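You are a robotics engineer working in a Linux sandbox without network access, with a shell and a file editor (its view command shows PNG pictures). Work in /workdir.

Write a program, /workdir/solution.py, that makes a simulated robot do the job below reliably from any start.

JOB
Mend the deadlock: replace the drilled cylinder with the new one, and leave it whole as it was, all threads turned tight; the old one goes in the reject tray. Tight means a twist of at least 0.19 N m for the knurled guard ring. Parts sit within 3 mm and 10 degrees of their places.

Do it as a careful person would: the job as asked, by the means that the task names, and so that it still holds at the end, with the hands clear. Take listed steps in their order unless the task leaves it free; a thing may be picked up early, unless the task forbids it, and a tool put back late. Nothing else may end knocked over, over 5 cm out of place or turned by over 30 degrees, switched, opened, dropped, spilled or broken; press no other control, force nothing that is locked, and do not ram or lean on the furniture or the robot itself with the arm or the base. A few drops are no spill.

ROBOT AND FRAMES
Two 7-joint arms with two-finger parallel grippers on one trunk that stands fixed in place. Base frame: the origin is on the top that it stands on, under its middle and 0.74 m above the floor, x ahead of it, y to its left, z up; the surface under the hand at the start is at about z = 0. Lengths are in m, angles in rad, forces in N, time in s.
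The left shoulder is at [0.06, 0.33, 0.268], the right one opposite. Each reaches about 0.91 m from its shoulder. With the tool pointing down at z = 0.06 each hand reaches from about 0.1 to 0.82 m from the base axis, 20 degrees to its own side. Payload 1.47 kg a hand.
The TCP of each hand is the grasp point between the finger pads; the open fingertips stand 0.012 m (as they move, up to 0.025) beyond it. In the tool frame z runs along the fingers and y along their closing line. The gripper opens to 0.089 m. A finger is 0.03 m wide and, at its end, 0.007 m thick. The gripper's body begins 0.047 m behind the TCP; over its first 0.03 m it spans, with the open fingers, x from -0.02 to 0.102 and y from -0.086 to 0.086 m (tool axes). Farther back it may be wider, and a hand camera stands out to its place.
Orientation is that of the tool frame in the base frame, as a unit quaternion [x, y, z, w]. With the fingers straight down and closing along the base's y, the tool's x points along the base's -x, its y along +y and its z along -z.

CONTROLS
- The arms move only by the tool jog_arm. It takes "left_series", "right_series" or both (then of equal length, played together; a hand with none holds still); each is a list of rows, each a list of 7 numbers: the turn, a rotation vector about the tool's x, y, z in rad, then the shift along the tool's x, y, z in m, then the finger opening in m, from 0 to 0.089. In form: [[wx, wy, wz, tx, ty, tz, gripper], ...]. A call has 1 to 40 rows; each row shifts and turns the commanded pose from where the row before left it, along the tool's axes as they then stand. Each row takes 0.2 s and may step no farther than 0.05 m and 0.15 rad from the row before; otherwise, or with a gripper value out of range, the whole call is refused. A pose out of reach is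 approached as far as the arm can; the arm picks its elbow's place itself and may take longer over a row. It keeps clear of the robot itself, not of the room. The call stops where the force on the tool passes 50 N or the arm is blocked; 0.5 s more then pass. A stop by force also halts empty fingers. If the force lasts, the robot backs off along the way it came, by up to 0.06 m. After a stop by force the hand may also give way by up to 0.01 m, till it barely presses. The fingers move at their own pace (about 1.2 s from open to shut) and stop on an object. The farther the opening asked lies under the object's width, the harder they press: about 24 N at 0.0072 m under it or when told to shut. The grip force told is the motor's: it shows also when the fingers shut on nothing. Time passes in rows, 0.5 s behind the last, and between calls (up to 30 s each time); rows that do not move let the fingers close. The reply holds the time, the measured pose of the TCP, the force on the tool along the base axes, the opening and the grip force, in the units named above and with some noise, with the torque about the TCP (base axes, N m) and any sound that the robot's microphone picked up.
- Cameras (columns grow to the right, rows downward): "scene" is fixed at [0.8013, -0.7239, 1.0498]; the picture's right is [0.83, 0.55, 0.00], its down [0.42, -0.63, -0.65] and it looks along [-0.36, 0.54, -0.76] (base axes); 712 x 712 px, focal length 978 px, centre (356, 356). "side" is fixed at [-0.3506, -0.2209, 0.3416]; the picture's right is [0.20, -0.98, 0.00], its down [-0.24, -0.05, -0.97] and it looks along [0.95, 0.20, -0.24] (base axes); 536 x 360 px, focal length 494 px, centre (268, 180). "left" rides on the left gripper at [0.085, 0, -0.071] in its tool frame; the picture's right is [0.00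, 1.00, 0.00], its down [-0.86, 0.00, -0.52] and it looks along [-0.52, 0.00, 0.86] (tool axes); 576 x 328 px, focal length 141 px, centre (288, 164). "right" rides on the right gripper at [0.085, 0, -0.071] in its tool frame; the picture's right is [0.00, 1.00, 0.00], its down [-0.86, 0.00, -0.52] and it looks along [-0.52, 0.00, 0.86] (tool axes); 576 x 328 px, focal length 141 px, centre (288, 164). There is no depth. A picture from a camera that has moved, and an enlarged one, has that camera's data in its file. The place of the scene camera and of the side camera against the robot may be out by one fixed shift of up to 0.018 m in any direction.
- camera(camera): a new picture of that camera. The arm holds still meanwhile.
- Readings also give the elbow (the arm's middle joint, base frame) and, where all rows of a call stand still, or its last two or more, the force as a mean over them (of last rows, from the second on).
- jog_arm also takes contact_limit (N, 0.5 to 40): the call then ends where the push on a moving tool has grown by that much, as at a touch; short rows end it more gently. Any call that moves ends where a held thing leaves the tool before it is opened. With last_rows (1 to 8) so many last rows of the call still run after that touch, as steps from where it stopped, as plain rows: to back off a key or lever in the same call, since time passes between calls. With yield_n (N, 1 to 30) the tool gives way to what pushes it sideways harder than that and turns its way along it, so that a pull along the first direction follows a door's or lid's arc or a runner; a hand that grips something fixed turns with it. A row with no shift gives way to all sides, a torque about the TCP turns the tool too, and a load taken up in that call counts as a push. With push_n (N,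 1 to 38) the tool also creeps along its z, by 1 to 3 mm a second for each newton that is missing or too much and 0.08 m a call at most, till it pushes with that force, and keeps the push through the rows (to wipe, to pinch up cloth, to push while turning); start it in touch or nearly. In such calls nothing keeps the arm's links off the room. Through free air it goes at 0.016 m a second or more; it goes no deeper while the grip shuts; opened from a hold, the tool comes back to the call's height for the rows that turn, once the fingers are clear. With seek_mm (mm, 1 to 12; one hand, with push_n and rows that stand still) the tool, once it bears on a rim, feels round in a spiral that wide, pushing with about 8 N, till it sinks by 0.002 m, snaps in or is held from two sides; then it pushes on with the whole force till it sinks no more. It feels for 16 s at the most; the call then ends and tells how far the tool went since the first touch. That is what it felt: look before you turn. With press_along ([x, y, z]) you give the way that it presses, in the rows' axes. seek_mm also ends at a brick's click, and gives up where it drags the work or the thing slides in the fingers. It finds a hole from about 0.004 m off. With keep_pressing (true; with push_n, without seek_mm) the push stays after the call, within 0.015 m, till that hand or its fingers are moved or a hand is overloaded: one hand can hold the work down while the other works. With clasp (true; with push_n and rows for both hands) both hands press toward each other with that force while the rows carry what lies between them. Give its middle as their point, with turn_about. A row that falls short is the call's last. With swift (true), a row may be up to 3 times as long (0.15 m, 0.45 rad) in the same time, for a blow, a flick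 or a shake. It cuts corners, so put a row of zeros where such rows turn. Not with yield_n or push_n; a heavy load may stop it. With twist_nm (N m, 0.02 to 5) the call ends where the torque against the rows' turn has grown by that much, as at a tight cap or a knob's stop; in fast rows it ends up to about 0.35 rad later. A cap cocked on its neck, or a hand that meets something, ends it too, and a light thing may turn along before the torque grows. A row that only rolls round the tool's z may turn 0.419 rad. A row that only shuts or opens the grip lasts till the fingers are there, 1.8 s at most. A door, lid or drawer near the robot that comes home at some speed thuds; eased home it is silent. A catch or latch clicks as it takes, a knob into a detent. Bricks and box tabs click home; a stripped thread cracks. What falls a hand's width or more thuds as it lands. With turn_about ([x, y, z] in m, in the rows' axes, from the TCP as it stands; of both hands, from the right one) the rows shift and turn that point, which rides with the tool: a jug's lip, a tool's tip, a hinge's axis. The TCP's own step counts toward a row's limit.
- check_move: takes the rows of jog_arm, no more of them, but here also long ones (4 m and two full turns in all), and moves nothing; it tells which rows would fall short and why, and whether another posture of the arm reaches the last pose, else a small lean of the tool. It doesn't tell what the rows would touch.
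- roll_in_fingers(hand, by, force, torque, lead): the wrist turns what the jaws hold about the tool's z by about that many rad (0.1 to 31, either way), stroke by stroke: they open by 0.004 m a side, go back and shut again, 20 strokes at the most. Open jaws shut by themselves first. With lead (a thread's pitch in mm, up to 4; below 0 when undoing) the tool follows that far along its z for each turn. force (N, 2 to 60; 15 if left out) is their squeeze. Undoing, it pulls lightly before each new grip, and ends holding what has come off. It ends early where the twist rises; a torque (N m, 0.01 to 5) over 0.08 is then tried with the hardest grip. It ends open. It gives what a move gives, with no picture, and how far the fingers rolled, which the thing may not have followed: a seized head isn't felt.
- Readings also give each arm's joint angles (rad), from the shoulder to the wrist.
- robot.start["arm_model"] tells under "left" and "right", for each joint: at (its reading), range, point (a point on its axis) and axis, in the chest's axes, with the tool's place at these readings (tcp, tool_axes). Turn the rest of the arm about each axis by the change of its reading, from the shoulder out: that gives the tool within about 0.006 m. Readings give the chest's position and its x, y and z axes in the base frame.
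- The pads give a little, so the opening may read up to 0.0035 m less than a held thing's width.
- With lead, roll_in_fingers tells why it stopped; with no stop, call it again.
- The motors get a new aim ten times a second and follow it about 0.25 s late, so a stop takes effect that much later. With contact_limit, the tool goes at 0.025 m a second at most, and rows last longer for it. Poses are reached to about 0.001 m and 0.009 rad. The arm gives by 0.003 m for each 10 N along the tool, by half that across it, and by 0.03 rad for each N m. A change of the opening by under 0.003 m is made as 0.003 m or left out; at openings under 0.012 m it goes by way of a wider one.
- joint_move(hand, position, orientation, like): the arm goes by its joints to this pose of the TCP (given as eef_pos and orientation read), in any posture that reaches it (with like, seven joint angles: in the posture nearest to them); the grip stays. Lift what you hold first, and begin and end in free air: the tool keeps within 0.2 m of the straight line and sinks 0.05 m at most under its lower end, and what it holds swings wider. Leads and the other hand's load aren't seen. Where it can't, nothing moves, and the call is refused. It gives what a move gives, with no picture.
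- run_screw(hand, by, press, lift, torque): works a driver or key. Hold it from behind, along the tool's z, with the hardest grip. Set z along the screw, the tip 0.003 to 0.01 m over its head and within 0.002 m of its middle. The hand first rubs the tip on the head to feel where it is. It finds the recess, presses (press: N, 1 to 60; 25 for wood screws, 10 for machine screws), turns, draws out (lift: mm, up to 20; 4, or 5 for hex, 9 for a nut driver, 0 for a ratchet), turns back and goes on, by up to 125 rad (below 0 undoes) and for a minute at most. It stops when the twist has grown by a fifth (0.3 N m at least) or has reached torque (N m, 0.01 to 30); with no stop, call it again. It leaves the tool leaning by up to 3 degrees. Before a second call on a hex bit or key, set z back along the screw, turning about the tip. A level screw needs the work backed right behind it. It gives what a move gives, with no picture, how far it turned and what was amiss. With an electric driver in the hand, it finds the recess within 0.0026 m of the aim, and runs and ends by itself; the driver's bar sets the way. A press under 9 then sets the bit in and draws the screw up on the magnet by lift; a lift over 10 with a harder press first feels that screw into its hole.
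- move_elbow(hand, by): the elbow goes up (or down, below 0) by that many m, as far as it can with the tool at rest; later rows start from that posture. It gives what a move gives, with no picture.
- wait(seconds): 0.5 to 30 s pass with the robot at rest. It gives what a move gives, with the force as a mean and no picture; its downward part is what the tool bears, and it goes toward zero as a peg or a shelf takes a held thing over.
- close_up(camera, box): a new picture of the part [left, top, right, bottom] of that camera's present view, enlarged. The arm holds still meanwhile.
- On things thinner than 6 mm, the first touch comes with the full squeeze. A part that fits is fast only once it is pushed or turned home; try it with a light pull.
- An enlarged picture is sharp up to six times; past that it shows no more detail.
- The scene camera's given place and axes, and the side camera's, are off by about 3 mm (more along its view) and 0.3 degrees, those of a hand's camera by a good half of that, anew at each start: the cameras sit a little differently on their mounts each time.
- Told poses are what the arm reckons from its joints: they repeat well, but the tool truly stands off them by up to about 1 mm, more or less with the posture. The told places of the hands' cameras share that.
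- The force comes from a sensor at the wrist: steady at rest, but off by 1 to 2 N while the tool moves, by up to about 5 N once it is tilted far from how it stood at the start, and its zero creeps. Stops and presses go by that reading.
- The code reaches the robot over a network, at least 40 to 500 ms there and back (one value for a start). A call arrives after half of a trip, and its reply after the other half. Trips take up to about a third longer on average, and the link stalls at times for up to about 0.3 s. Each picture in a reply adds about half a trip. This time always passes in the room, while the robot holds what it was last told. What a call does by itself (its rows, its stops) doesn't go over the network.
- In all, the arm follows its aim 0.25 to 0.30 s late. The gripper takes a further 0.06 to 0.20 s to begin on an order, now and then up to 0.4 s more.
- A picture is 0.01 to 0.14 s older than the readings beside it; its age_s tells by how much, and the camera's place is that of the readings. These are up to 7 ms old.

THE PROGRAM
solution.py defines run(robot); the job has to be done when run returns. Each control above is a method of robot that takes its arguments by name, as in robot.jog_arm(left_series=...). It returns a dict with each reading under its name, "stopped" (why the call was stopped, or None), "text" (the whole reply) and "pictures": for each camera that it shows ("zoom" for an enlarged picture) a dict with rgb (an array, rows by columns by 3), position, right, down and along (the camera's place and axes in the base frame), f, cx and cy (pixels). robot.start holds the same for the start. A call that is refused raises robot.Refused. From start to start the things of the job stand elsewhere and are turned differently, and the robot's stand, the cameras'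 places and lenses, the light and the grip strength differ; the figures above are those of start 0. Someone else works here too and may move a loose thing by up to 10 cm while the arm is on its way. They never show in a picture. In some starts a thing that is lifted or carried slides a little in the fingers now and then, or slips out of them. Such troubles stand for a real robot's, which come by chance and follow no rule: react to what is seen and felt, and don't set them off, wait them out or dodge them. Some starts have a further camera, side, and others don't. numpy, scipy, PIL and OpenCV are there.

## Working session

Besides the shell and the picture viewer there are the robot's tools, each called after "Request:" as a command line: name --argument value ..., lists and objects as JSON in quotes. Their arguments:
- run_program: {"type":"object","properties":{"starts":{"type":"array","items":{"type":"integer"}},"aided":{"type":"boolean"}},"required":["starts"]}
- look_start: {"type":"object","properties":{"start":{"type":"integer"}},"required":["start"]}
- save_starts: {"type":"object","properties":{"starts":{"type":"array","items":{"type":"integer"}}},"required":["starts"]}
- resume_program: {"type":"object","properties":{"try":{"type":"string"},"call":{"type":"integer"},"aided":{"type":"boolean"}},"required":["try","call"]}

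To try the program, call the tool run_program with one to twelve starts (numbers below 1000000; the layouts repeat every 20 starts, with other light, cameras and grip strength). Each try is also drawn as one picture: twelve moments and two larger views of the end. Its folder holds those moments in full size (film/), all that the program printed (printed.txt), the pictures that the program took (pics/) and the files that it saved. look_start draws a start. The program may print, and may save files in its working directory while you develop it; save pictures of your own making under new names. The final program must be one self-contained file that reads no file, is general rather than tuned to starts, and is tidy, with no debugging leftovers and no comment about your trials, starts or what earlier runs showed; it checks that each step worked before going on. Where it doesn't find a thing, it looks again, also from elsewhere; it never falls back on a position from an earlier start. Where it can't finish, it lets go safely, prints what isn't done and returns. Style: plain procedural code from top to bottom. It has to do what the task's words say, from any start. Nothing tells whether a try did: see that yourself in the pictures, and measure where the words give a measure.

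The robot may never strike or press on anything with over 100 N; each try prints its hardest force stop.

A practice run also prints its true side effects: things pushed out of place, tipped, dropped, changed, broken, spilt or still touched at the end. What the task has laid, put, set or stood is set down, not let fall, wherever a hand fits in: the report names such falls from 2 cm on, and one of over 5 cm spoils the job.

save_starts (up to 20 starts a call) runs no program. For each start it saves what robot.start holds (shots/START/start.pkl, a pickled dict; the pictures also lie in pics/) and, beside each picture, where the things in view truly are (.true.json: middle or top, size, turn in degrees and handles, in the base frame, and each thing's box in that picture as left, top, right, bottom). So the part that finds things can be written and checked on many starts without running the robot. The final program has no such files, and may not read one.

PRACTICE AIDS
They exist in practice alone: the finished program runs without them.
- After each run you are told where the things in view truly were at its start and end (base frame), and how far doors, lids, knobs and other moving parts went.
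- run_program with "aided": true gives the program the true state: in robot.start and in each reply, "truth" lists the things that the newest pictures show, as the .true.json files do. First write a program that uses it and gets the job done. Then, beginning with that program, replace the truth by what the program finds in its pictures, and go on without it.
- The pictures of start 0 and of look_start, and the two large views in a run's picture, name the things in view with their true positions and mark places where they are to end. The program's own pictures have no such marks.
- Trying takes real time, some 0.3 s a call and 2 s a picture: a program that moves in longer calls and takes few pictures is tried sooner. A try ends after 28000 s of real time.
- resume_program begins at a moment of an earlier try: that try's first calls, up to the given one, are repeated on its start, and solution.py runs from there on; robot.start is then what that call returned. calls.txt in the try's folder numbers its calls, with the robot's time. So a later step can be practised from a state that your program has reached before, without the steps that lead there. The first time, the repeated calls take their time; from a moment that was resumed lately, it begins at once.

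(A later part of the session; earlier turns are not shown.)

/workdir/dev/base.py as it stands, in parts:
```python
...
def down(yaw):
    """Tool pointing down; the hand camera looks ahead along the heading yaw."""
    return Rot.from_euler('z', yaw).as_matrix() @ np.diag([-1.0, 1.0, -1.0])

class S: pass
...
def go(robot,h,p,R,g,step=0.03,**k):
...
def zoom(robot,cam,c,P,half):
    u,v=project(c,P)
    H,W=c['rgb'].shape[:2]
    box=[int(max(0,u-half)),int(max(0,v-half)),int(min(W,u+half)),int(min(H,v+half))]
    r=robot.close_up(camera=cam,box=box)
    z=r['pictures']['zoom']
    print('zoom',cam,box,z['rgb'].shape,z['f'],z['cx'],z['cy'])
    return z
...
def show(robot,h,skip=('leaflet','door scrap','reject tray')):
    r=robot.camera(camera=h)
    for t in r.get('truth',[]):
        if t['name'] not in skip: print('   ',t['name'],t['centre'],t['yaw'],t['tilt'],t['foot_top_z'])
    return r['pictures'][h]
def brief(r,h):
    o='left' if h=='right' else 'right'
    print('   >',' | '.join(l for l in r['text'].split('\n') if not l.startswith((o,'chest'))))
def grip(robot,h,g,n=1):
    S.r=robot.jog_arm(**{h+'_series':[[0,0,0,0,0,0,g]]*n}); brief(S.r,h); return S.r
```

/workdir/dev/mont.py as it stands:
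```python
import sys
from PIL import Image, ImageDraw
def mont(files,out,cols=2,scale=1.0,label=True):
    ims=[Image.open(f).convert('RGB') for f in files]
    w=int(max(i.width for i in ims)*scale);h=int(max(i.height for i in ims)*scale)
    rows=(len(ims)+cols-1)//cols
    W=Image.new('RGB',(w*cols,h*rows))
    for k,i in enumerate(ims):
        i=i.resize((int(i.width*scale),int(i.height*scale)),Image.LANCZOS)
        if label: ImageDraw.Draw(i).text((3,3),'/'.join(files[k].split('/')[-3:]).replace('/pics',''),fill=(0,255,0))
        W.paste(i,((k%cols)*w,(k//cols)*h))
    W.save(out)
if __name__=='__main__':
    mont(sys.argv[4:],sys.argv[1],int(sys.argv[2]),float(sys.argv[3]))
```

Request:
resume_program --try "003_start3" --call 23 --aided true

```text
start 3: the program ran to its end; ended at 151 s after 9 calls; force stops 0; side effects: door guard is still touched; picture: runs/004_start3/film.png
truly, at the start (base frame, m): new cylinder middle [0.433, -0.316, 0.02], turned -38.0 degrees; knurled guard ring middle [0.283, -0.212, 0.059], turned -45.0 degrees; drilled cylinder middle [0.282, -0.213, 0.05], turned -45.0 degrees; door scrap top [0.138, -0.074, 0.004], turned -45.0 degrees; leaflet middle [0.491, -0.012, 0.133], turned -35.0 degrees
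truly, at the end (base frame, m): new cylinder middle [0.433, -0.316, 0.02], turned -38.0 degrees; hardened steel collar middle [0.283, -0.212, 0.061], turned -45.0 degrees; knurled guard ring middle [0.282, -0.212, 0.129], turned -47.0 degrees; drilled cylinder middle [0.282, -0.213, 0.05], turned -45.0 degrees; door scrap top [0.138, -0.074, 0.004], turned -45.0 degrees; reject tray middle [0.138, -0.074, 0.015], turned -45.0 degrees; leaflet middle [0.491, -0.012, 0.133], turned -35.0 degrees
   > time_s: 130.4 | right_eef_pos: [0.2819, -0.2131, 0.0748] | right_orientation: [-0.379, 0.925, -0.001, -0.001] | right_ft_force: [-0.3, 0.4, 0.2] | right_mean force: [-0.26, 0.3, 0.18] | right_wrist_torque: [-0.05, -0.05, 0.0] | right_grip_width: 0.0711 | right_gripper_force: 0.0 | right_joint angles: [1.005, -0.565, -0.648, 2.971, -0.522, 0.71, -3.072] | right_elbow: [0.0221, -0.45, 0.5379] | fingers rolled: -3.142 | strokes: 2
    new cylinder [0.433, -0.316, 0.02] -38.0 0 [0.0, 0.04]
    hardened steel collar [0.283, -0.212, 0.061] -45.0 0 [0.053, 0.068]
    knurled guard ring [0.283, -0.212, 0.063] 133.0 0 [0.049, 0.078]
    drilled cylinder [0.282, -0.213, 0.05] -45.0 0 [0.03, 0.07]
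   > time_s: 148.4 | right_eef_pos: [0.2834, -0.2117, 0.0792] | right_orientation: [-0.382, 0.924, -0.003, -0.002] | right_ft_force: [-0.2, 0.5, -1.8] | right_wrist_torque: [-0.07, -0.03, 0.0] | right_grip_width: 0.0563 | right_gripper_force: 27.7 | right_joint angles: [1.101, -0.609, -0.744, 2.95, -0.6, 0.766, -3.011] | right_elbow: [0.0299, -0.4669, 0.5301] | fingers rolled: -3.142 | strokes: 2 | stopped: it has come off its thread and is still held
    new cylinder [0.433, -0.316, 0.02] -38.0 0 [0.0, 0.04]
    hardened steel collar [0.283, -0.212, 0.061] -45.0 0 [0.053, 0.068]
    knurled guard ring [0.283, -0.213, 0.068] -47.0 1 [0.053, 0.083]
    drilled cylinder [0.282, -0.213, 0.05] -45.0 0 [0.03, 0.07]
zoom scene [276, 369, 396, 489] (712, 712, 3) 5803.4 474.7 -77.1
go right [ 0.2834 -0.2117  0.1392] -> [ 0.283  -0.2115  0.1404] err [-0.4  0.2  1.2] [0. 0. 0.] None F [-0.3, 0.4, -2.1] w 0.0563 q [1.236, -0.894, -0.757, 2.848, -0.639, 1.124, -2.909]
    new cylinder [0.433, -0.316, 0.02] -38.0 0 [0.0, 0.04]
    hardened steel collar [0.283, -0.212, 0.061] -45.0 0 [0.053, 0.068]
    knurled guard ring [0.282, -0.212, 0.129] -47.0 1 [0.114, 0.144]
    drilled cylinder [0.282, -0.213, 0.05] -45.0 0 [0.03, 0.07]
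zoom scene [276, 350, 396, 470] (712, 712, 3) 5803.4 474.7 35.6
```

```bash
cd /workdir; P=runs/004_start3/pics; ls $P | tr '\n' ' '; cat runs/004_start3/calls.txt; python3 dev/mont.py pics/m.png 2 1 $(ls $P/*zoom.png) $(ls $P/*right.png | tail -2)
```

```text
031_zoom.json 031_zoom.png 032_scene.json 032_scene.png 035_right.json 035_right.png 038_right.json 038_right.png 039_zoom.json 039_zoom.png 041_right.json 041_right.png 042_zoom.json 042_zoom.png 1 2.9 s jog_arm
2 4.5 s jog_arm
3 5.9 s jog_arm
4 6.1 s camera
5 6.3 s close_up
6 17.5 s roll_in_fingers
7 17.6 s camera
8 17.8 s close_up
9 28.9 s roll_in_fingers
10 29.0 s camera
11 29.2 s close_up
12 49.2 s roll_in_fingers
13 49.3 s camera
14 49.5 s close_up
15 69.5 s roll_in_fingers
16 69.6 s camera
17 69.8 s close_up
18 89.6 s roll_in_fingers
19 89.7 s camera
20 89.9 s close_up
21 110.0 s roll_in_fingers
22 110.1 s camera
23 110.3 s close_up
24 110.5 s camera
25 130.4 s roll_in_fingers
26 130.6 s camera
27 148.4 s roll_in_fingers
28 148.6 s camera
29 148.8 s close_up
30 150.7 s jog_arm
31 150.9 s camera
32 151.1 s close_up
```

View /workdir/pics/m.png

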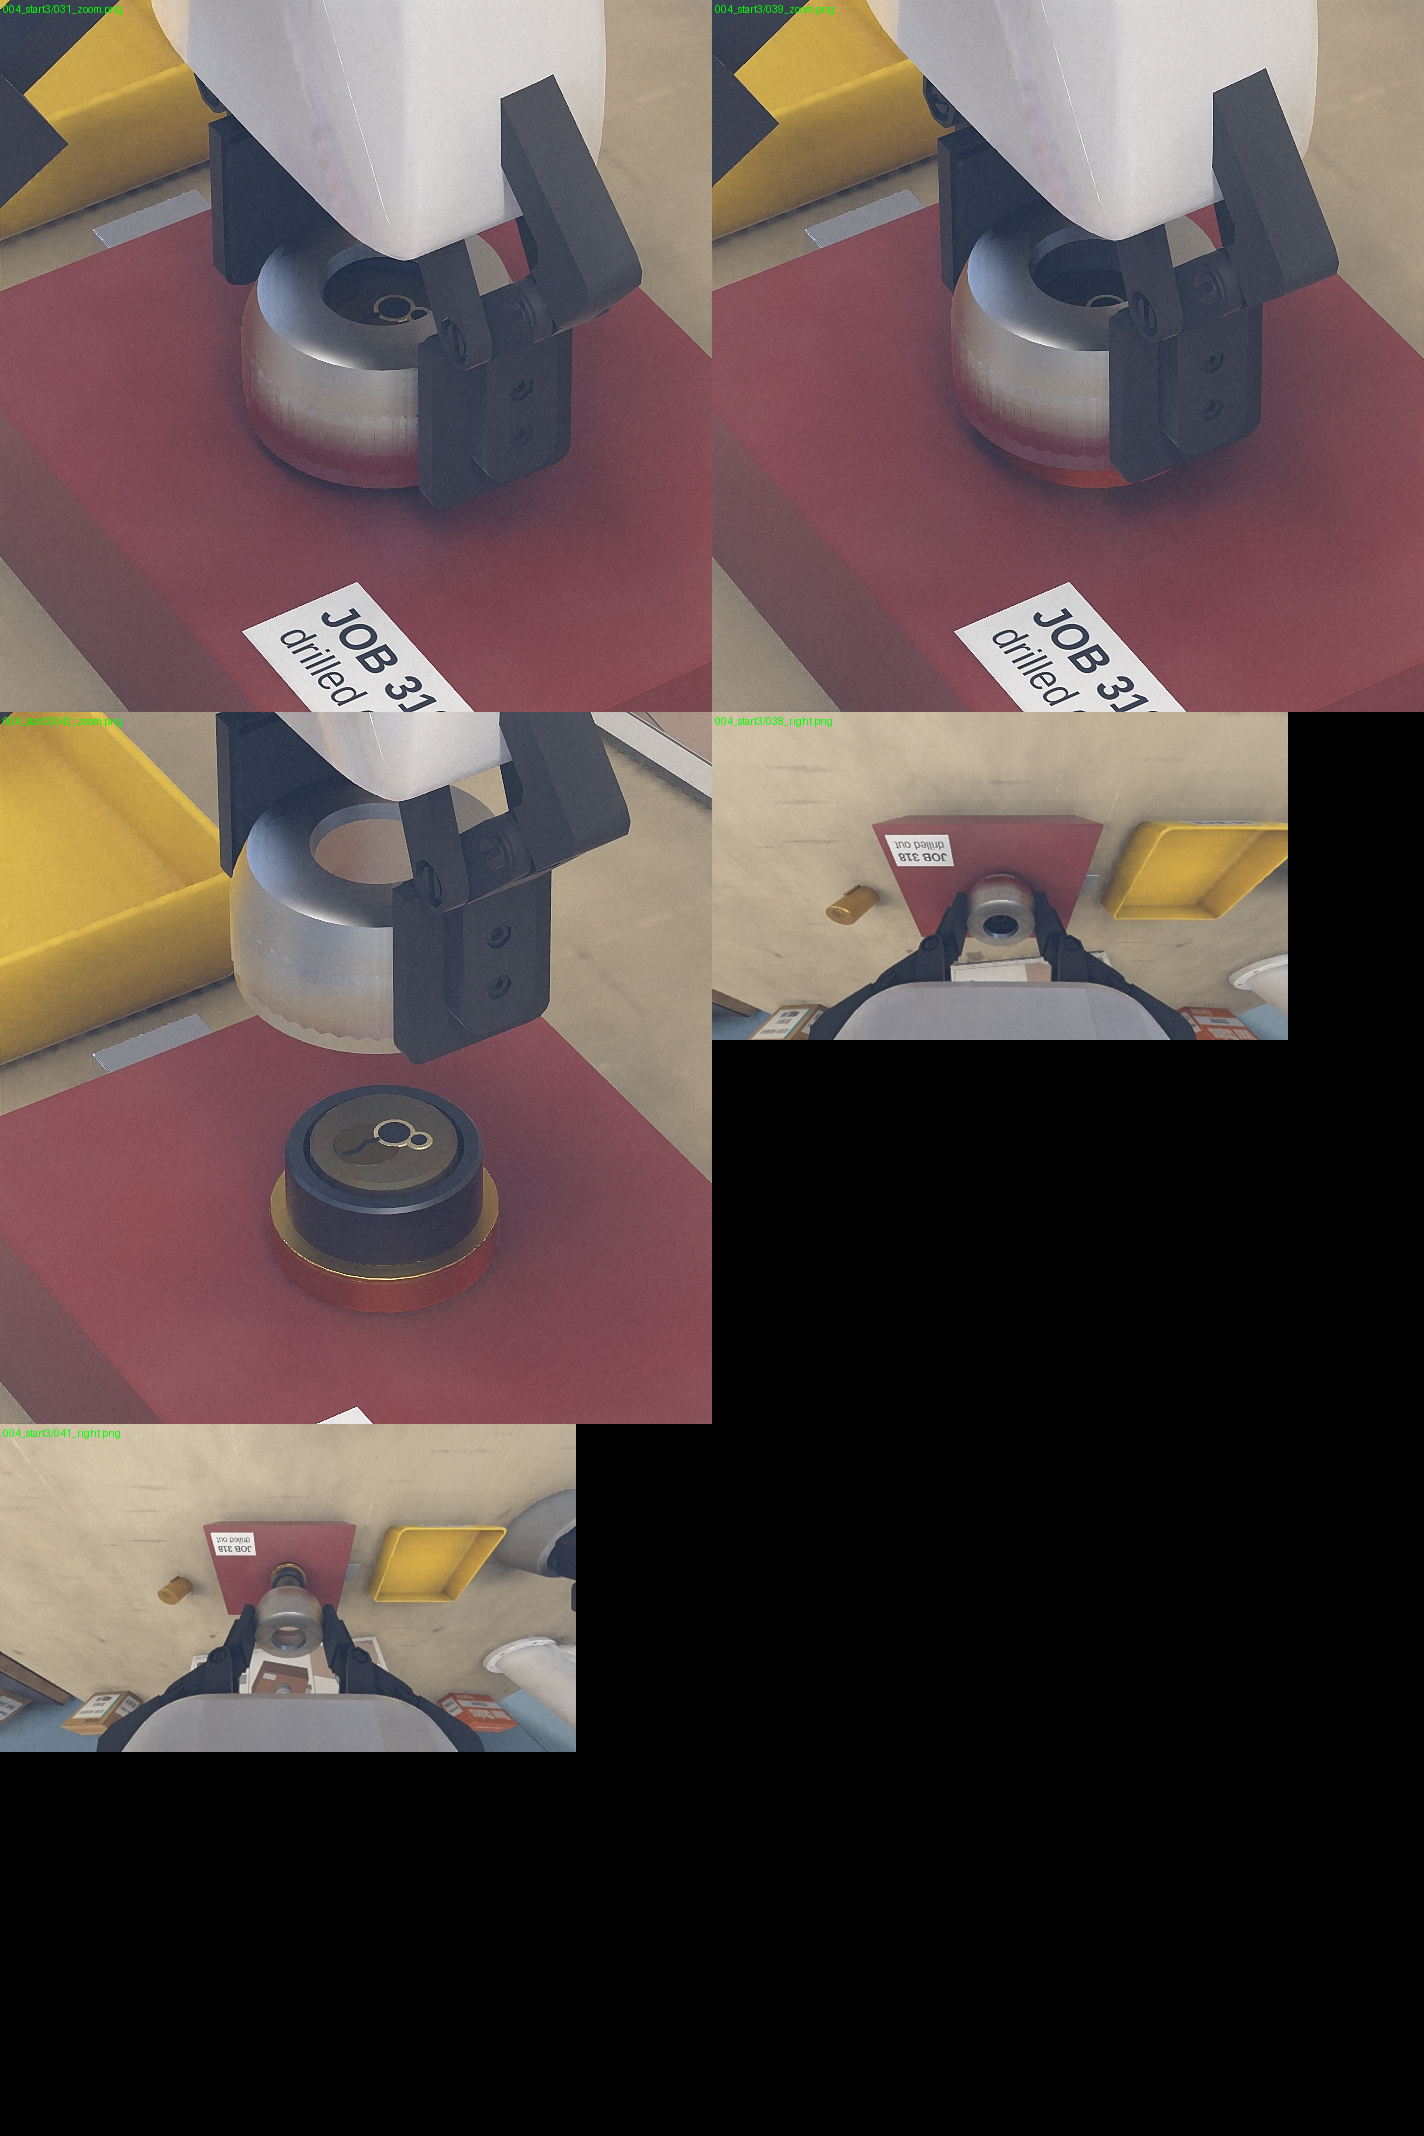

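```bash
cd /workdir; cat dev/base.py > solution.py; cat >> solution.py <<'EOF'
def run(robot):
    S.r=robot.start
    h='right'
    ring=np.array([0.28284,-0.21213,0.0])
    Y=np.pi/4; R=down(Y)
    up=lambda p,z: np.array([p[0],p[1],z])
    sc=robot.camera(camera='scene')['pictures']['scene']
    A=np.array([0.33,-0.39,0]); B=np.array([0.25,-0.36,0])
    go(robot,h,up(A,0.14),R,0.045)
    go(robot,h,up(A,0.04),R,0.045)
    go(robot,h,up(A,0.015),R,0.045,step=0.002,contact_limit=4); brief(S.r,h)
    grip(robot,h,0.075)
    c=show(robot,h); zoom(robot,h,c,up(A,0.015),48)
    go(robot,h,up(A,0.07),R,0.075)
    c=show(robot,h); zoom(robot,h,c,up(A,0.015),48)
    go(robot,h,up(A,0.12),R,0.075)
    go(robot,h,up(ring,0.12),R,0.06)
    c=show(robot,h); zoom(robot,h,c,up(ring,0.06),27)
    go(robot,h,up(ring,0.0785),R,0.06,step=0.01)
    grip(robot,h,0.03)
    c=show(robot,h); zoom(robot,h,c,up(ring,0.06),40)
    zoom(robot,'scene',sc,up(ring,0.06),60)
    go(robot,h,up(ring,0.11),R,0.03,step=0.005)
    c=show(robot,h); zoom(robot,h,c,up(ring,0.075),40)
    go(robot,h,up(B,0.11),R,0.03)
    go(robot,h,up(B,0.04),R,0.03)
    go(robot,h,up(B,0.015),R,0.03,step=0.002,contact_limit=4); brief(S.r,h)
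    grip(robot,h,0.06)
    go(robot,h,up(B,0.06),R,0.06)
    c=show(robot,h); zoom(robot,h,c,up(B,0.01),40)
    go(robot,h,up(B,0.12),R,0.06)
    go(robot,h,up(ring,0.12),R,0.05)
    c=show(robot,h); zoom(robot,h,c,up(ring,0.06),27)
    go(robot,h,up(ring,0.080),R,0.05,step=0.01)
    grip(robot,h,0.02)
    c=show(robot,h); zoom(robot,h,c,up(ring,0.06),40)
    for z in (0.085,0.09,0.1,0.11,0.12): go(robot,h,up(ring,z),R,0.02,step=0.003)
    c=show(robot,h); zoom(robot,h,c,up(ring,0.075),40)
    zoom(robot,'scene',sc,up(ring,0.075),60)
    T=np.array([0.138,-0.074,0])
    go(robot,h,up(T,0.12),R,0.02)
    go(robot,h,up(T,0.065),R,0.02)
    go(robot,h,up(T,0.04),R,0.02,step=0.002,contact_limit=4); brief(S.r,h)
    grip(robot,h,0.05)
    go(robot,h,up(T,0.12),R,0.05)
    c=show(robot,h)
    go(robot,h,up(ring,0.12),R,0.089)
    go(robot,h,up(ring,0.085),R,0.089)
    c=show(robot,h); zoom(robot,h,c,up(ring,0.05),30)
    go(robot,h,up(ring+[0.05,0.05,0],0.085),R,0.089)
    c=show(robot,h); zoom(robot,h,c,up(ring,0.05),36)
    zoom(robot,'scene',sc,up(ring,0.05),50)
EOF
```

```text
(no output)
```

Request:
resume_program --try "004_start3" --call 32 --aided true

```text
start 3: the program ran to its end; ended at 209 s after 61 calls; force stops 0; side effects: none; picture: runs/005_start3/film.png
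truly, at the start (base frame, m): new cylinder middle [0.433, -0.316, 0.02], turned -38.0 degrees; knurled guard ring middle [0.283, -0.212, 0.059], turned -45.0 degrees; drilled cylinder middle [0.282, -0.213, 0.05], turned -45.0 degrees; door scrap top [0.138, -0.074, 0.004], turned -45.0 degrees; leaflet middle [0.491, -0.012, 0.133], turned -35.0 degrees
truly, at the end (base frame, m): 
r [ 0.4 -0.6  0. ] [-0.005  0.002 -0.001] None F [0.2, 0.4, -1.1] w 0.0291 q [2.435, -1.1, -1.33, 2.838, -1.192, 1.194, -1.81]
go right [ 0.138 -0.074  0.04 ] -> [ 0.138  -0.0737  0.0545] err [ 0.   0.3 14.5] [ 0.005 -0.002 -0.001] stopped in row 7 (right hand): the force on the tool changed by as much as was asked; the commanded pose now lies on the row's line, as far along as the tool got F [0.0, 0.0, 0.2] w 0.0291 q [2.449, -1.08, -1.375, 2.847, -1.241, 1.155, -1.792]
   > time_s: 200.5 | right_eef_pos: [0.138, -0.0737, 0.0545] | right_orientation: [-0.382, 0.924, 0.002, 0.002] | right_ft_force: [0.0, 0.0, 0.2] | right_wrist_torque: [-0.09, -0.02, 0.0] | right_grip_width: 0.0291 | right_gripper_force: 24.8 | right_joint angles: [2.449, -1.08, -1.375, 2.847, -1.241, 1.155, -1.792] | right_elbow: [0.2881, -0.4521, 0.415] | right joints allow a turn about the tool's z of: [6.283, -1.222] | stopped in row 7 (right hand): the force on the tool changed by as much as was asked; the commanded pose now lies on the row's line, as far along as the tool got
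   > time_s: 201.8 | right_eef_pos: [0.1379, -0.0738, 0.0544] | right_orientation: [-0.382, 0.924, 0.002, 0.002] | right_ft_force: [-0.2, 0.5, 0.3] | right_mean force: [-0.19, 0.49, 0.15] | right_wrist_torque: [-0.07, -0.02, 0.0] | right_grip_width: 0.0496 | right_gripper_force: 0.0 | right_joint angles: [2.449, -1.079, -1.375, 2.847, -1.241, 1.155, -1.792] | right_elbow: [0.2881, -0.4521, 0.415] | right joints allow a turn about the tool's z of: [6.283, -1.222]
go right [ 0.138 -0.074  0.12 ] -> [ 0.1383 -0.0745  0.1203] err [ 0.3 -0.5  0.3] [-0.003  0.003  0.   ] None F [0.0, 0.5, 0.0] w 0.0496 q [2.388, -1.159, -1.103, 2.793, -0.998, 1.333, -1.861]
go right [ 0.2828 -0.2121  0.12  ] -> [ 0.2831 -0.2118  0.1204] err [0.3 0.3 0.4] [-0.002  0.004 -0.001] None F [-0.2, 0.4, 0.3] w 0.0888 q [1.716, -1.499, -1.138, 2.808, -1.134, 1.642, -2.512]
go right [ 0.2828 -0.2121  0.085 ] -> [ 0.2821 -0.2123  0.0846] err [-0.7 -0.2 -0.4] [-0.002 -0.005 -0.001] None F [-0.2, 0.2, 0.5] w 0.0888 q [1.686, -1.501, -1.276, 2.859, -1.272, 1.587, -2.51]
zoom right [258, 154, 318, 214] (328, 576, 3) 773.0 288.0 54.7
go right [ 0.3328 -0.1621  0.085 ] -> [ 0.3335 -0.1608  0.085 ] err [0.7 1.3 0. ] [ 0.001 -0.002 -0.001] None F [-0.1, -0.1, 0.3] w 0.0888 q [1.986, -1.412, -1.363, 2.63, -1.314, 1.531, -2.44]
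zoom right [251, 65, 323, 137] (328, 576, 3) 644.1 292.6 451.0
zoom scene [286, 385, 386, 485] (712, 712, 3) 6964.1 498.4 -206.5
```

```bash
cd /workdir; cut -c1-330 runs/005_start3/printed.txt | sed 's/stopped in row.*got//' ; P=runs/005_start3/pics; ls $P | grep png | tr '\n' ' '; python3 dev/mont.py pics/m.png 3 0.9 $(for f in $P/*zoom.png; do python3 -c "
from PIL import Image;import sys
print('$f') if Image.open('$f').width==576 else None"; done)
```

```text
go right [ 0.33 -0.39  0.14] -> [ 0.3305 -0.3904  0.1395] err [ 0.5 -0.4 -0.5] [ 0.003  0.003 -0.001] None F [0.0, 0.9, -2.0] w 0.0563 q [1.342, -1.906, -1.07, 2.672, -1.269, 2.093, -3.058]
go right [ 0.33 -0.39  0.04] -> [ 0.3303 -0.3889  0.1152] err [ 0.3  1.1 75.2] [ 0.     0.    -0.001] None F [0.0, 0.2, -1.8] w 0.0563 q [1.335, -2.021, -1.14, 2.709, -1.377, 2.157, -3.063]
go right [ 0.33  -0.39   0.015] -> [ 0.3303 -0.3847  0.0938] err [ 0.3  5.3 78.8] [-0.008  0.01  -0.018] None F [-0.1, 0.1, -2.0] w 0.0563 q [1.299, -2.03, -1.23, 2.738, -1.452, 2.136, -3.058]
   > time_s: 158.6 | right_eef_pos: [0.3303, -0.3847, 0.0938] | right_orientation: [-0.374, 0.927, -0.002, -0.006] | right_ft_force: [-0.1, 0.1, -2.0] | right_wrist_torque: [-0.01, -0.02, 0.0] | right_grip_width: 0.0563 | right_gripper_force: 27.1 | right_joint angles: [1.299, -2.03, -1.23, 2.738, -1.452, 2.136, -3.058] | right_
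   > time_s: 159.8 | right_eef_pos: [0.3303, -0.3848, 0.0938] | right_orientation: [-0.374, 0.927, -0.002, -0.006] | right_ft_force: [-0.1, 0.2, 0.4] | right_mean force: [-0.08, 0.16, -0.23] | right_wrist_torque: [-0.02, -0.01, 0.0] | right_grip_width: 0.0753 | right_gripper_force: 0.1 | right_joint angles: [1.299, -2.03, -1.23,
    new cylinder [0.433, -0.316, 0.02] -38.0 0 [0.0, 0.04]
    hardened steel collar [0.283, -0.212, 0.061] -45.0 0 [0.053, 0.068]
    knurled guard ring [0.315, -0.409, 0.015] -47.0 0 [0.0, 0.029]
    drilled cylinder [0.282, -0.213, 0.05] -45.0 0 [0.03, 0.07]
zoom right [237, 110, 333, 206] (328, 576, 3) 483.1 298.2 184.5
go right [ 0.33 -0.39  0.07] -> [ 0.331  -0.384   0.0913] err [ 1.   6.  21.3] [-0.008  0.01  -0.018] None F [-0.1, 0.2, 0.2] w 0.0753 q [1.297, -2.032, -1.241, 2.738, -1.461, 2.133, -3.06]
    new cylinder [0.433, -0.316, 0.02] -38.0 0 [0.0, 0.04]
    hardened steel collar [0.283, -0.212, 0.061] -45.0 0 [0.053, 0.068]
    knurled guard ring [0.315, -0.409, 0.015] -47.0 0 [0.0, 0.029]
    drilled cylinder [0.282, -0.213, 0.05] -45.0 0 [0.03, 0.07]
zoom right [237, 111, 333, 207] (328, 576, 3) 483.1 298.2 181.1
go right [ 0.33 -0.39  0.12] -> [ 0.3296 -0.3899  0.1201] err [-0.4  0.1  0.1] [-0.007 -0.003 -0.001] None F [0.0, 0.2, 0.5] w 0.0753 q [1.349, -2.019, -1.117, 2.705, -1.365, 2.169, -3.058]
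go right [ 0.2828 -0.2121  0.12  ] -> [ 0.2826 -0.212   0.1206] err [-0.2  0.1  0.6] [-0.002  0.004  0.   ] None F [-0.1, 0.5, 0.2] w 0.0599 q [1.744, -1.557, -1.141, 2.805, -1.155, 1.698, -2.491]
    new cylinder [0.433, -0.316, 0.02] -38.0 0 [0.0, 0.04]
    hardened steel collar [0.283, -0.212, 0.061] -45.0 0 [0.053, 0.068]
    knurled guard ring [0.315, -0.409, 0.015] -47.0 0 [0.0, 0.029]
    drilled cylinder [0.282, -0.213, 0.05] -45.0 0 [0.03, 0.07]
zoom right [260, 141, 314, 195] (328, 576, 3) 858.9 294.1 139.7
go right [ 0.2828 -0.2121  0.0785] -> [ 0.2829 -0.2128  0.0787] err [ 0.1 -0.7  0.2] [0.001 0.003 0.   ] None F [-0.4, 0.2, 0.1] w 0.0599 q [1.7, -1.566, -1.311, 2.855, -1.316, 1.637, -2.505]
   > time_s: 168.1 | right_eef_pos: [0.2829, -0.2128, 0.0789] | right_orientation: [-0.383, 0.924, 0.001, 0.001] | right_ft_force: [-0.4, 0.3, 0.6] | right_mean force: [-0.34, 0.37, 0.43] | right_wrist_torque: [-0.01, -0.05, 0.01] | right_grip_width: 0.0395 | right_gripper_force: 23.8 | right_joint angles: [1.696, -1.566, -1.309
    new cylinder [0.433, -0.316, 0.02] -38.0 0 [0.0, 0.04]
    hardened steel collar [0.283, -0.212, 0.061] -45.0 0 [0.053, 0.068]
    knurled guard ring [0.315, -0.409, 0.015] -47.0 0 [0.0, 0.029]
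    drilled cylinder [0.282, -0.213, 0.05] -45.0 0 [0.03, 0.07]
zoom right [249, 156, 329, 236] (328, 576, 3) 579.7 283.9 32.8
zoom scene [276, 369, 396, 489] (712, 712, 3) 5803.4 474.7 -77.1
go right [ 0.2828 -0.2121  0.11  ] -> [ 0.2827 -0.2117  0.1091] err [-0.1  0.4 -0.9] [ 0.003 -0.001  0.   ] None F [0.1, 0.4, -0.2] w 0.0395 q [1.728, -1.566, -1.183, 2.824, -1.201, 1.681, -2.494]
    new cylinder [0.433, -0.316, 0.02] -38.0 0 [0.0, 0.04]
    hardened steel collar [0.283, -0.211, 0.091] -45.0 0 [0.083, 0.099]
    knurled guard ring [0.315, -0.409, 0.015] -47.0 0 [0.0, 0.029]
    drilled cylinder [0.282, -0.213, 0.05] -45.0 0 [0.03, 0.07]
zoom right [248, 143, 328, 223] (328, 576, 3) 579.7 288.0 86.1
go right [ 0.25 -0.36  0.11] -> [ 0.2496 -0.3598  0.1103] err [-0.4  0.2  0.3] [ 0.001 -0.002 -0.001] None F [-0.1, 0.3, -0.4] w 0.0395 q [1.028, -1.974, -1.107, 2.976, -1.176, 2.04, -3.063]
go right [ 0.25 -0.36  0.04] -> [ 0.2507 -0.359   0.0976] err [ 0.7  1.  57.6] [-0.004  0.    -0.001] None F [-0.3, 0.4, 0.0] w 0.0395 q [1.019, -2.021, -1.178, 2.995, -1.251, 2.075, -3.061]
go right [ 0.25  -0.36   0.015] -> [ 0.2518 -0.3569  0.0847] err [ 1.8  3.1 69.7] [-0.006  0.008 -0.01 ] None F [-0.1, 0.4, -0.1] w 0.0395 q [0.99, -2.014, -1.257, 3.011, -1.316, 2.061, -3.065]
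   > time_s: 177.1 | right_eef_pos: [0.2518, -0.3569, 0.0847] | right_orientation: [-0.378, 0.926, -0.001, -0.005] | right_ft_force: [-0.1, 0.4, -0.1] | right_wrist_torque: [-0.06, -0.03, 0.0] | right_grip_width: 0.0395 | right_gripper_force: 24.0 | right_joint angles: [0.99, -2.014, -1.257, 3.011, -1.316, 2.061, -3.065] | right
   > time_s: 179.1 | right_eef_pos: [0.2517, -0.3568, 0.0846] | right_orientation: [-0.378, 0.926, -0.001, -0.005] | right_ft_force: [-0.1, 0.5, 0.4] | right_mean force: [-0.11, 0.35, 0.36] | right_wrist_torque: [-0.07, -0.02, 0.01] | right_grip_width: 0.0596 | right_gripper_force: 0.2 | right_joint angles: [0.99, -2.014, -1.257
go right [ 0.25 -0.36  0.06] -> [ 0.2521 -0.356   0.0853] err [ 2.1  4.  25.3] [-0.006  0.008 -0.01 ] None F [-0.3, 0.1, 0.5] w 0.0596 q [1.0, -2.011, -1.251, 3.009, -1.312, 2.059, -3.058]
zoom right [247, 119, 327, 199] (328, 576, 3) 579.7 292.1 184.5
go right [ 0.25 -0.36  0.12] -> [ 0.2501 -0.3593  0.1202] err [0.1 0.7 0.2] [-0.006  0.004  0.005] None F [-0.2, 0.2, 0.0] w 0.0596 q [1.066, -1.934, -1.052, 2.955, -1.126, 2.028, -3.049]
go right [ 0.2828 -0.2121  0.12  ] -> [ 0.2836 -0.2126  0.1201] err [ 0.8 -0.5  0.1] [-0.004  0.    -0.004] None F [-0.1, 0.2, 0.3] w 0.0496 q [1.714, -1.499, -1.138, 2.808, -1.138, 1.644, -2.512]
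zoom right [262, 142, 316, 196] (328, 576, 3) 858.9 281.9 133.6
go right [ 0.2828 -0.2121  0.08  ] -> [ 0.2823 -0.2119  0.0805] err [-0.5  0.2  0.5] [ 0.008 -0.003 -0.001] None F [-0.1, 0.3, 0.5] w 0.0496 q [1.674, -1.506, -1.297, 2.866, -1.293, 1.574, -2.517]
   > time_s: 187.7 | right_eef_pos: [0.2824, -0.212, 0.0806] | right_orientation: [-0.382, 0.924, 0.003, 0.005] | right_ft_force: [0.1, -0.1, 0.3] | right_mean force: [-0.06, 0.07, 0.35] | right_wrist_torque: [-0.03, -0.04, 0.0] | right_grip_width: 0.0291 | right_gripper_force: 24.9 | right_joint angles: [1.672, -1.506, -1.297, 
zoom right [248, 154, 328, 234] (328, 576, 3) 579.7 288.0 41.0
go right [ 0.2828 -0.2121  0.085 ] -> [ 0.2822 -0.2119  0.0839] err [-0.6  0.2 -1.1] [-0.001  0.002 -0.001] None F [0.3, 0.4, -1.7] w 0.0291 q [1.689, -1.497, -1.281, 2.855, -1.271, 1.583, -2.512]
go right [ 0.2828 -0.2121  0.09  ] -> [ 0.2835 -0.2124  0.0902] err [ 0.7 -0.3  0.2] [-0.001  0.002  0.007] None F [0.2, 0.5, -1.9] w 0.0291 q [1.693, -1.496, -1.255, 2.845, -1.246, 1.59, -2.522]
go right [ 0.2828 -0.2121  0.1   ] -> [ 0.2831 -0.2119  0.1004] err [0.3 0.2 0.4] [-0.001  0.002  0.   ] None F [-0.2, 0.3, -1.6] w 0.0291 q [1.7, -1.506, -1.215, 2.836, -1.211, 1.614, -2.513]
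go right [ 0.2828 -0.2121  0.11  ] -> [ 0.2822 -0.2118  0.1101] err [-0.6  0.3  0.1] [-0.001  0.002  0.   ] None F [-0.3, 0.2, -1.5] w 0.0291 q [1.705, -1.503, -1.175, 2.826, -1.171, 1.627, -2.512]
go right [ 0.2828 -0.2121  0.12  ] -> [ 0.2831 -0.2127  0.1195] err [ 0.3 -0.6 -0.5] [-0.001  0.002  0.   ] None F [-0.3, 0.1, -1.8] w 0.0291 q [1.709, -1.497, -1.138, 2.812, -1.138, 1.639, -2.517]
zoom right [249, 137, 329, 217] (328, 576, 3) 579.7 283.9 110.7
zoom scene [276, 359, 396, 479] (712, 712, 3) 5803.4 474.7 -17.8
go right [ 0.138 -0.074  0.12 ] -> [ 0.1383 -0.0728  0.12  ] err [0.3 1.2 0. ] [ 0.003 -0.007  0.   ] None F [-0.1, 0.6, -1.5] w 0.0291 q [2.4, -1.161, -1.107, 2.791, -1.011, 1.339, -1.847]
go right [ 0.138 -0.074  0.065] -> [ 0.1384 -0.0746  0.065 ] err [ 0.4 -0.6  0. ] [-0.005  0.002 -0.001] None F [0.2, 0.4, -1.1] w 0.0291 q [2.435, -1.1, -1.33, 2.838, -1.192, 1.194, -1.81]
go right [ 0.138 -0.074  0.04 ] -> [ 0.138  -0.0737  0.0545] err [ 0.   0.3 14.5] [ 0.005 -0.002 -0.001]  F [0.0, 0.0, 0.2] w 0.0291 q [2.449, -1.08, -1.375, 2.847, -1.2
   > time_s: 200.5 | right_eef_pos: [0.138, -0.0737, 0.0545] | right_orientation: [-0.382, 0.924, 0.002, 0.002] | right_ft_force: [0.0, 0.0, 0.2] | right_wrist_torque: [-0.09, -0.02, 0.0] | right_grip_width: 0.0291 | right_gripper_force: 24.8 | right_joint angles: [2.449, -1.08, -1.375, 2.847, -1.241, 1.155, -1.792] | right_elbo
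   > time_s: 201.8 | right_eef_pos: [0.1379, -0.0738, 0.0544] | right_orientation: [-0.382, 0.924, 0.002, 0.002] | right_ft_force: [-0.2, 0.5, 0.3] | right_mean force: [-0.19, 0.49, 0.15] | right_wrist_torque: [-0.07, -0.02, 0.0] | right_grip_width: 0.0496 | right_gripper_force: 0.0 | right_joint angles: [2.449, -1.079, -1.375, 
go right [ 0.138 -0.074  0.12 ] -> [ 0.1383 -0.0745  0.1203] err [ 0.3 -0.5  0.3] [-0.003  0.003  0.   ] None F [0.0, 0.5, 0.0] w 0.0496 q [2.388, -1.159, -1.103, 2.793, -0.998, 1.333, -1.861]
go right [ 0.2828 -0.2121  0.12  ] -> [ 0.2831 -0.2118  0.1204] err [0.3 0.3 0.4] [-0.002  0.004 -0.001] None F [-0.2, 0.4, 0.3] w 0.0888 q [1.716, -1.499, -1.138, 2.808, -1.134, 1.642, -2.512]
go right [ 0.2828 -0.2121  0.085 ] -> [ 0.2821 -0.2123  0.0846] err [-0.7 -0.2 -0.4] [-0.002 -0.005 -0.001] None F [-0.2, 0.2, 0.5] w 0.0888 q [1.686, -1.501, -1.276, 2.859, -1.272, 1.587, -2.51]
zoom right [258, 154, 318, 214] (328, 576, 3) 773.0 288.0 54.7
go right [ 0.3328 -0.1621  0.085 ] -> [ 0.3335 -0.1608  0.085 ] err [0.7 1.3 0. ] [ 0.001 -0.002 -0.001] None F [-0.1, -0.1, 0.3] w 0.0888 q [1.986, -1.412, -1.363, 2.63, -1.314, 1.531, -2.44]
zoom right [251, 65, 323, 137] (328, 576, 3) 644.1 292.6 451.0
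zoom scene [286, 385, 386, 485] (712, 712, 3) 6964.1 498.4 -206.5
044_zoom.png 045_scene.png 052_right.png 053_zoom.png 055_right.png 056_zoom.png 059_right.png 060_zoom.png 063_right.png 064_zoom.png 066_zoom.png 068_right.png 069_zoom.png 077_right.png 078_zoom.png 081_right.png 082_zoom.png 085_right.png 086_zoom.png 093_right.png 094_zoom.png 095_zoom.png 102_right.png 105_right.png 106_zoom.png 108_right.png 109_zoom.png 110_zoom.png 
```

View /workdir/pics/m.png

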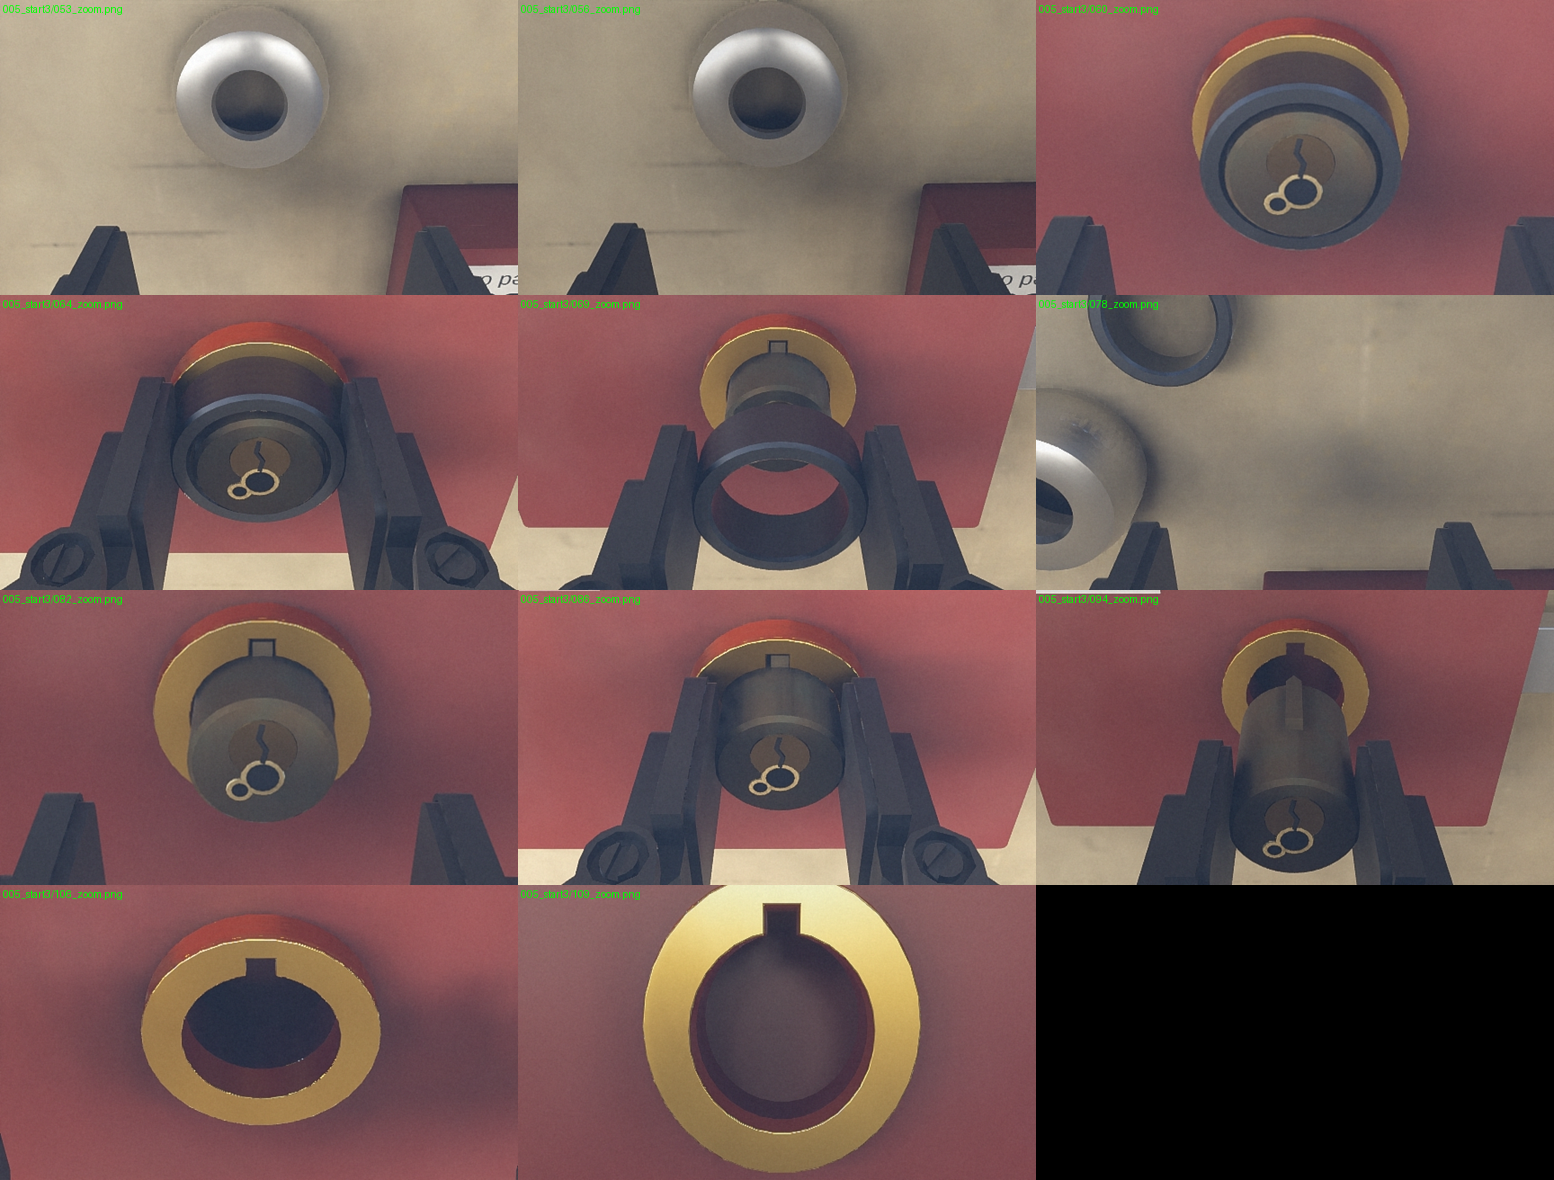

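View /workdir/runs/005_start3/film.png

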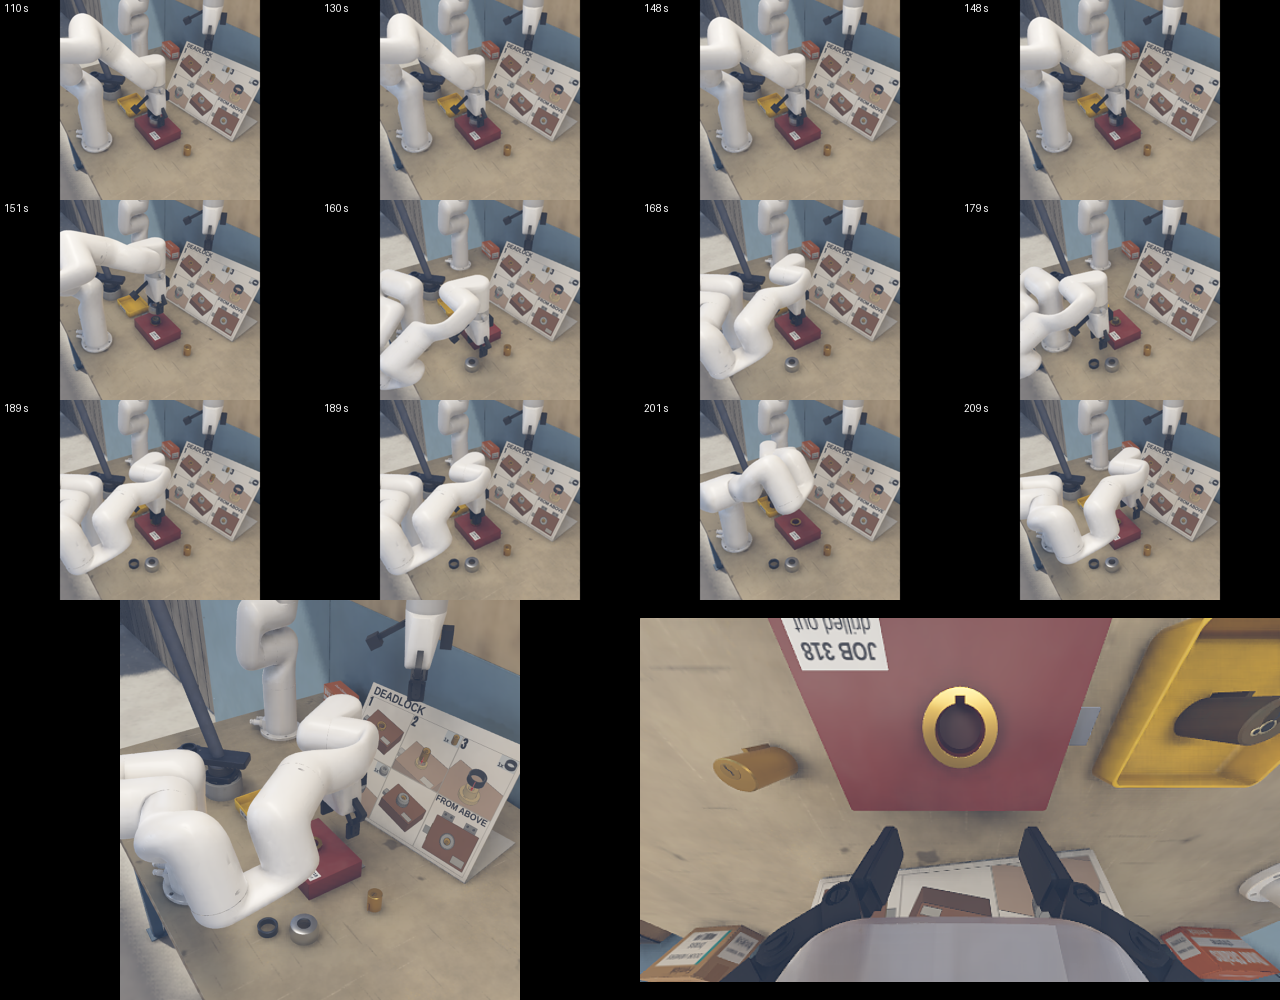

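```bash
cd /workdir; python3 dev/mont.py pics/m.png 2 0.8 runs/005_start3/pics/095_zoom.png runs/005_start3/pics/110_zoom.png;  python3 dev/mont.py pics/m2.png 3 0.66 shots/{4,5,6,7,16,17,18,19}/pics/000_scene.png
```

```text
(no output)
```

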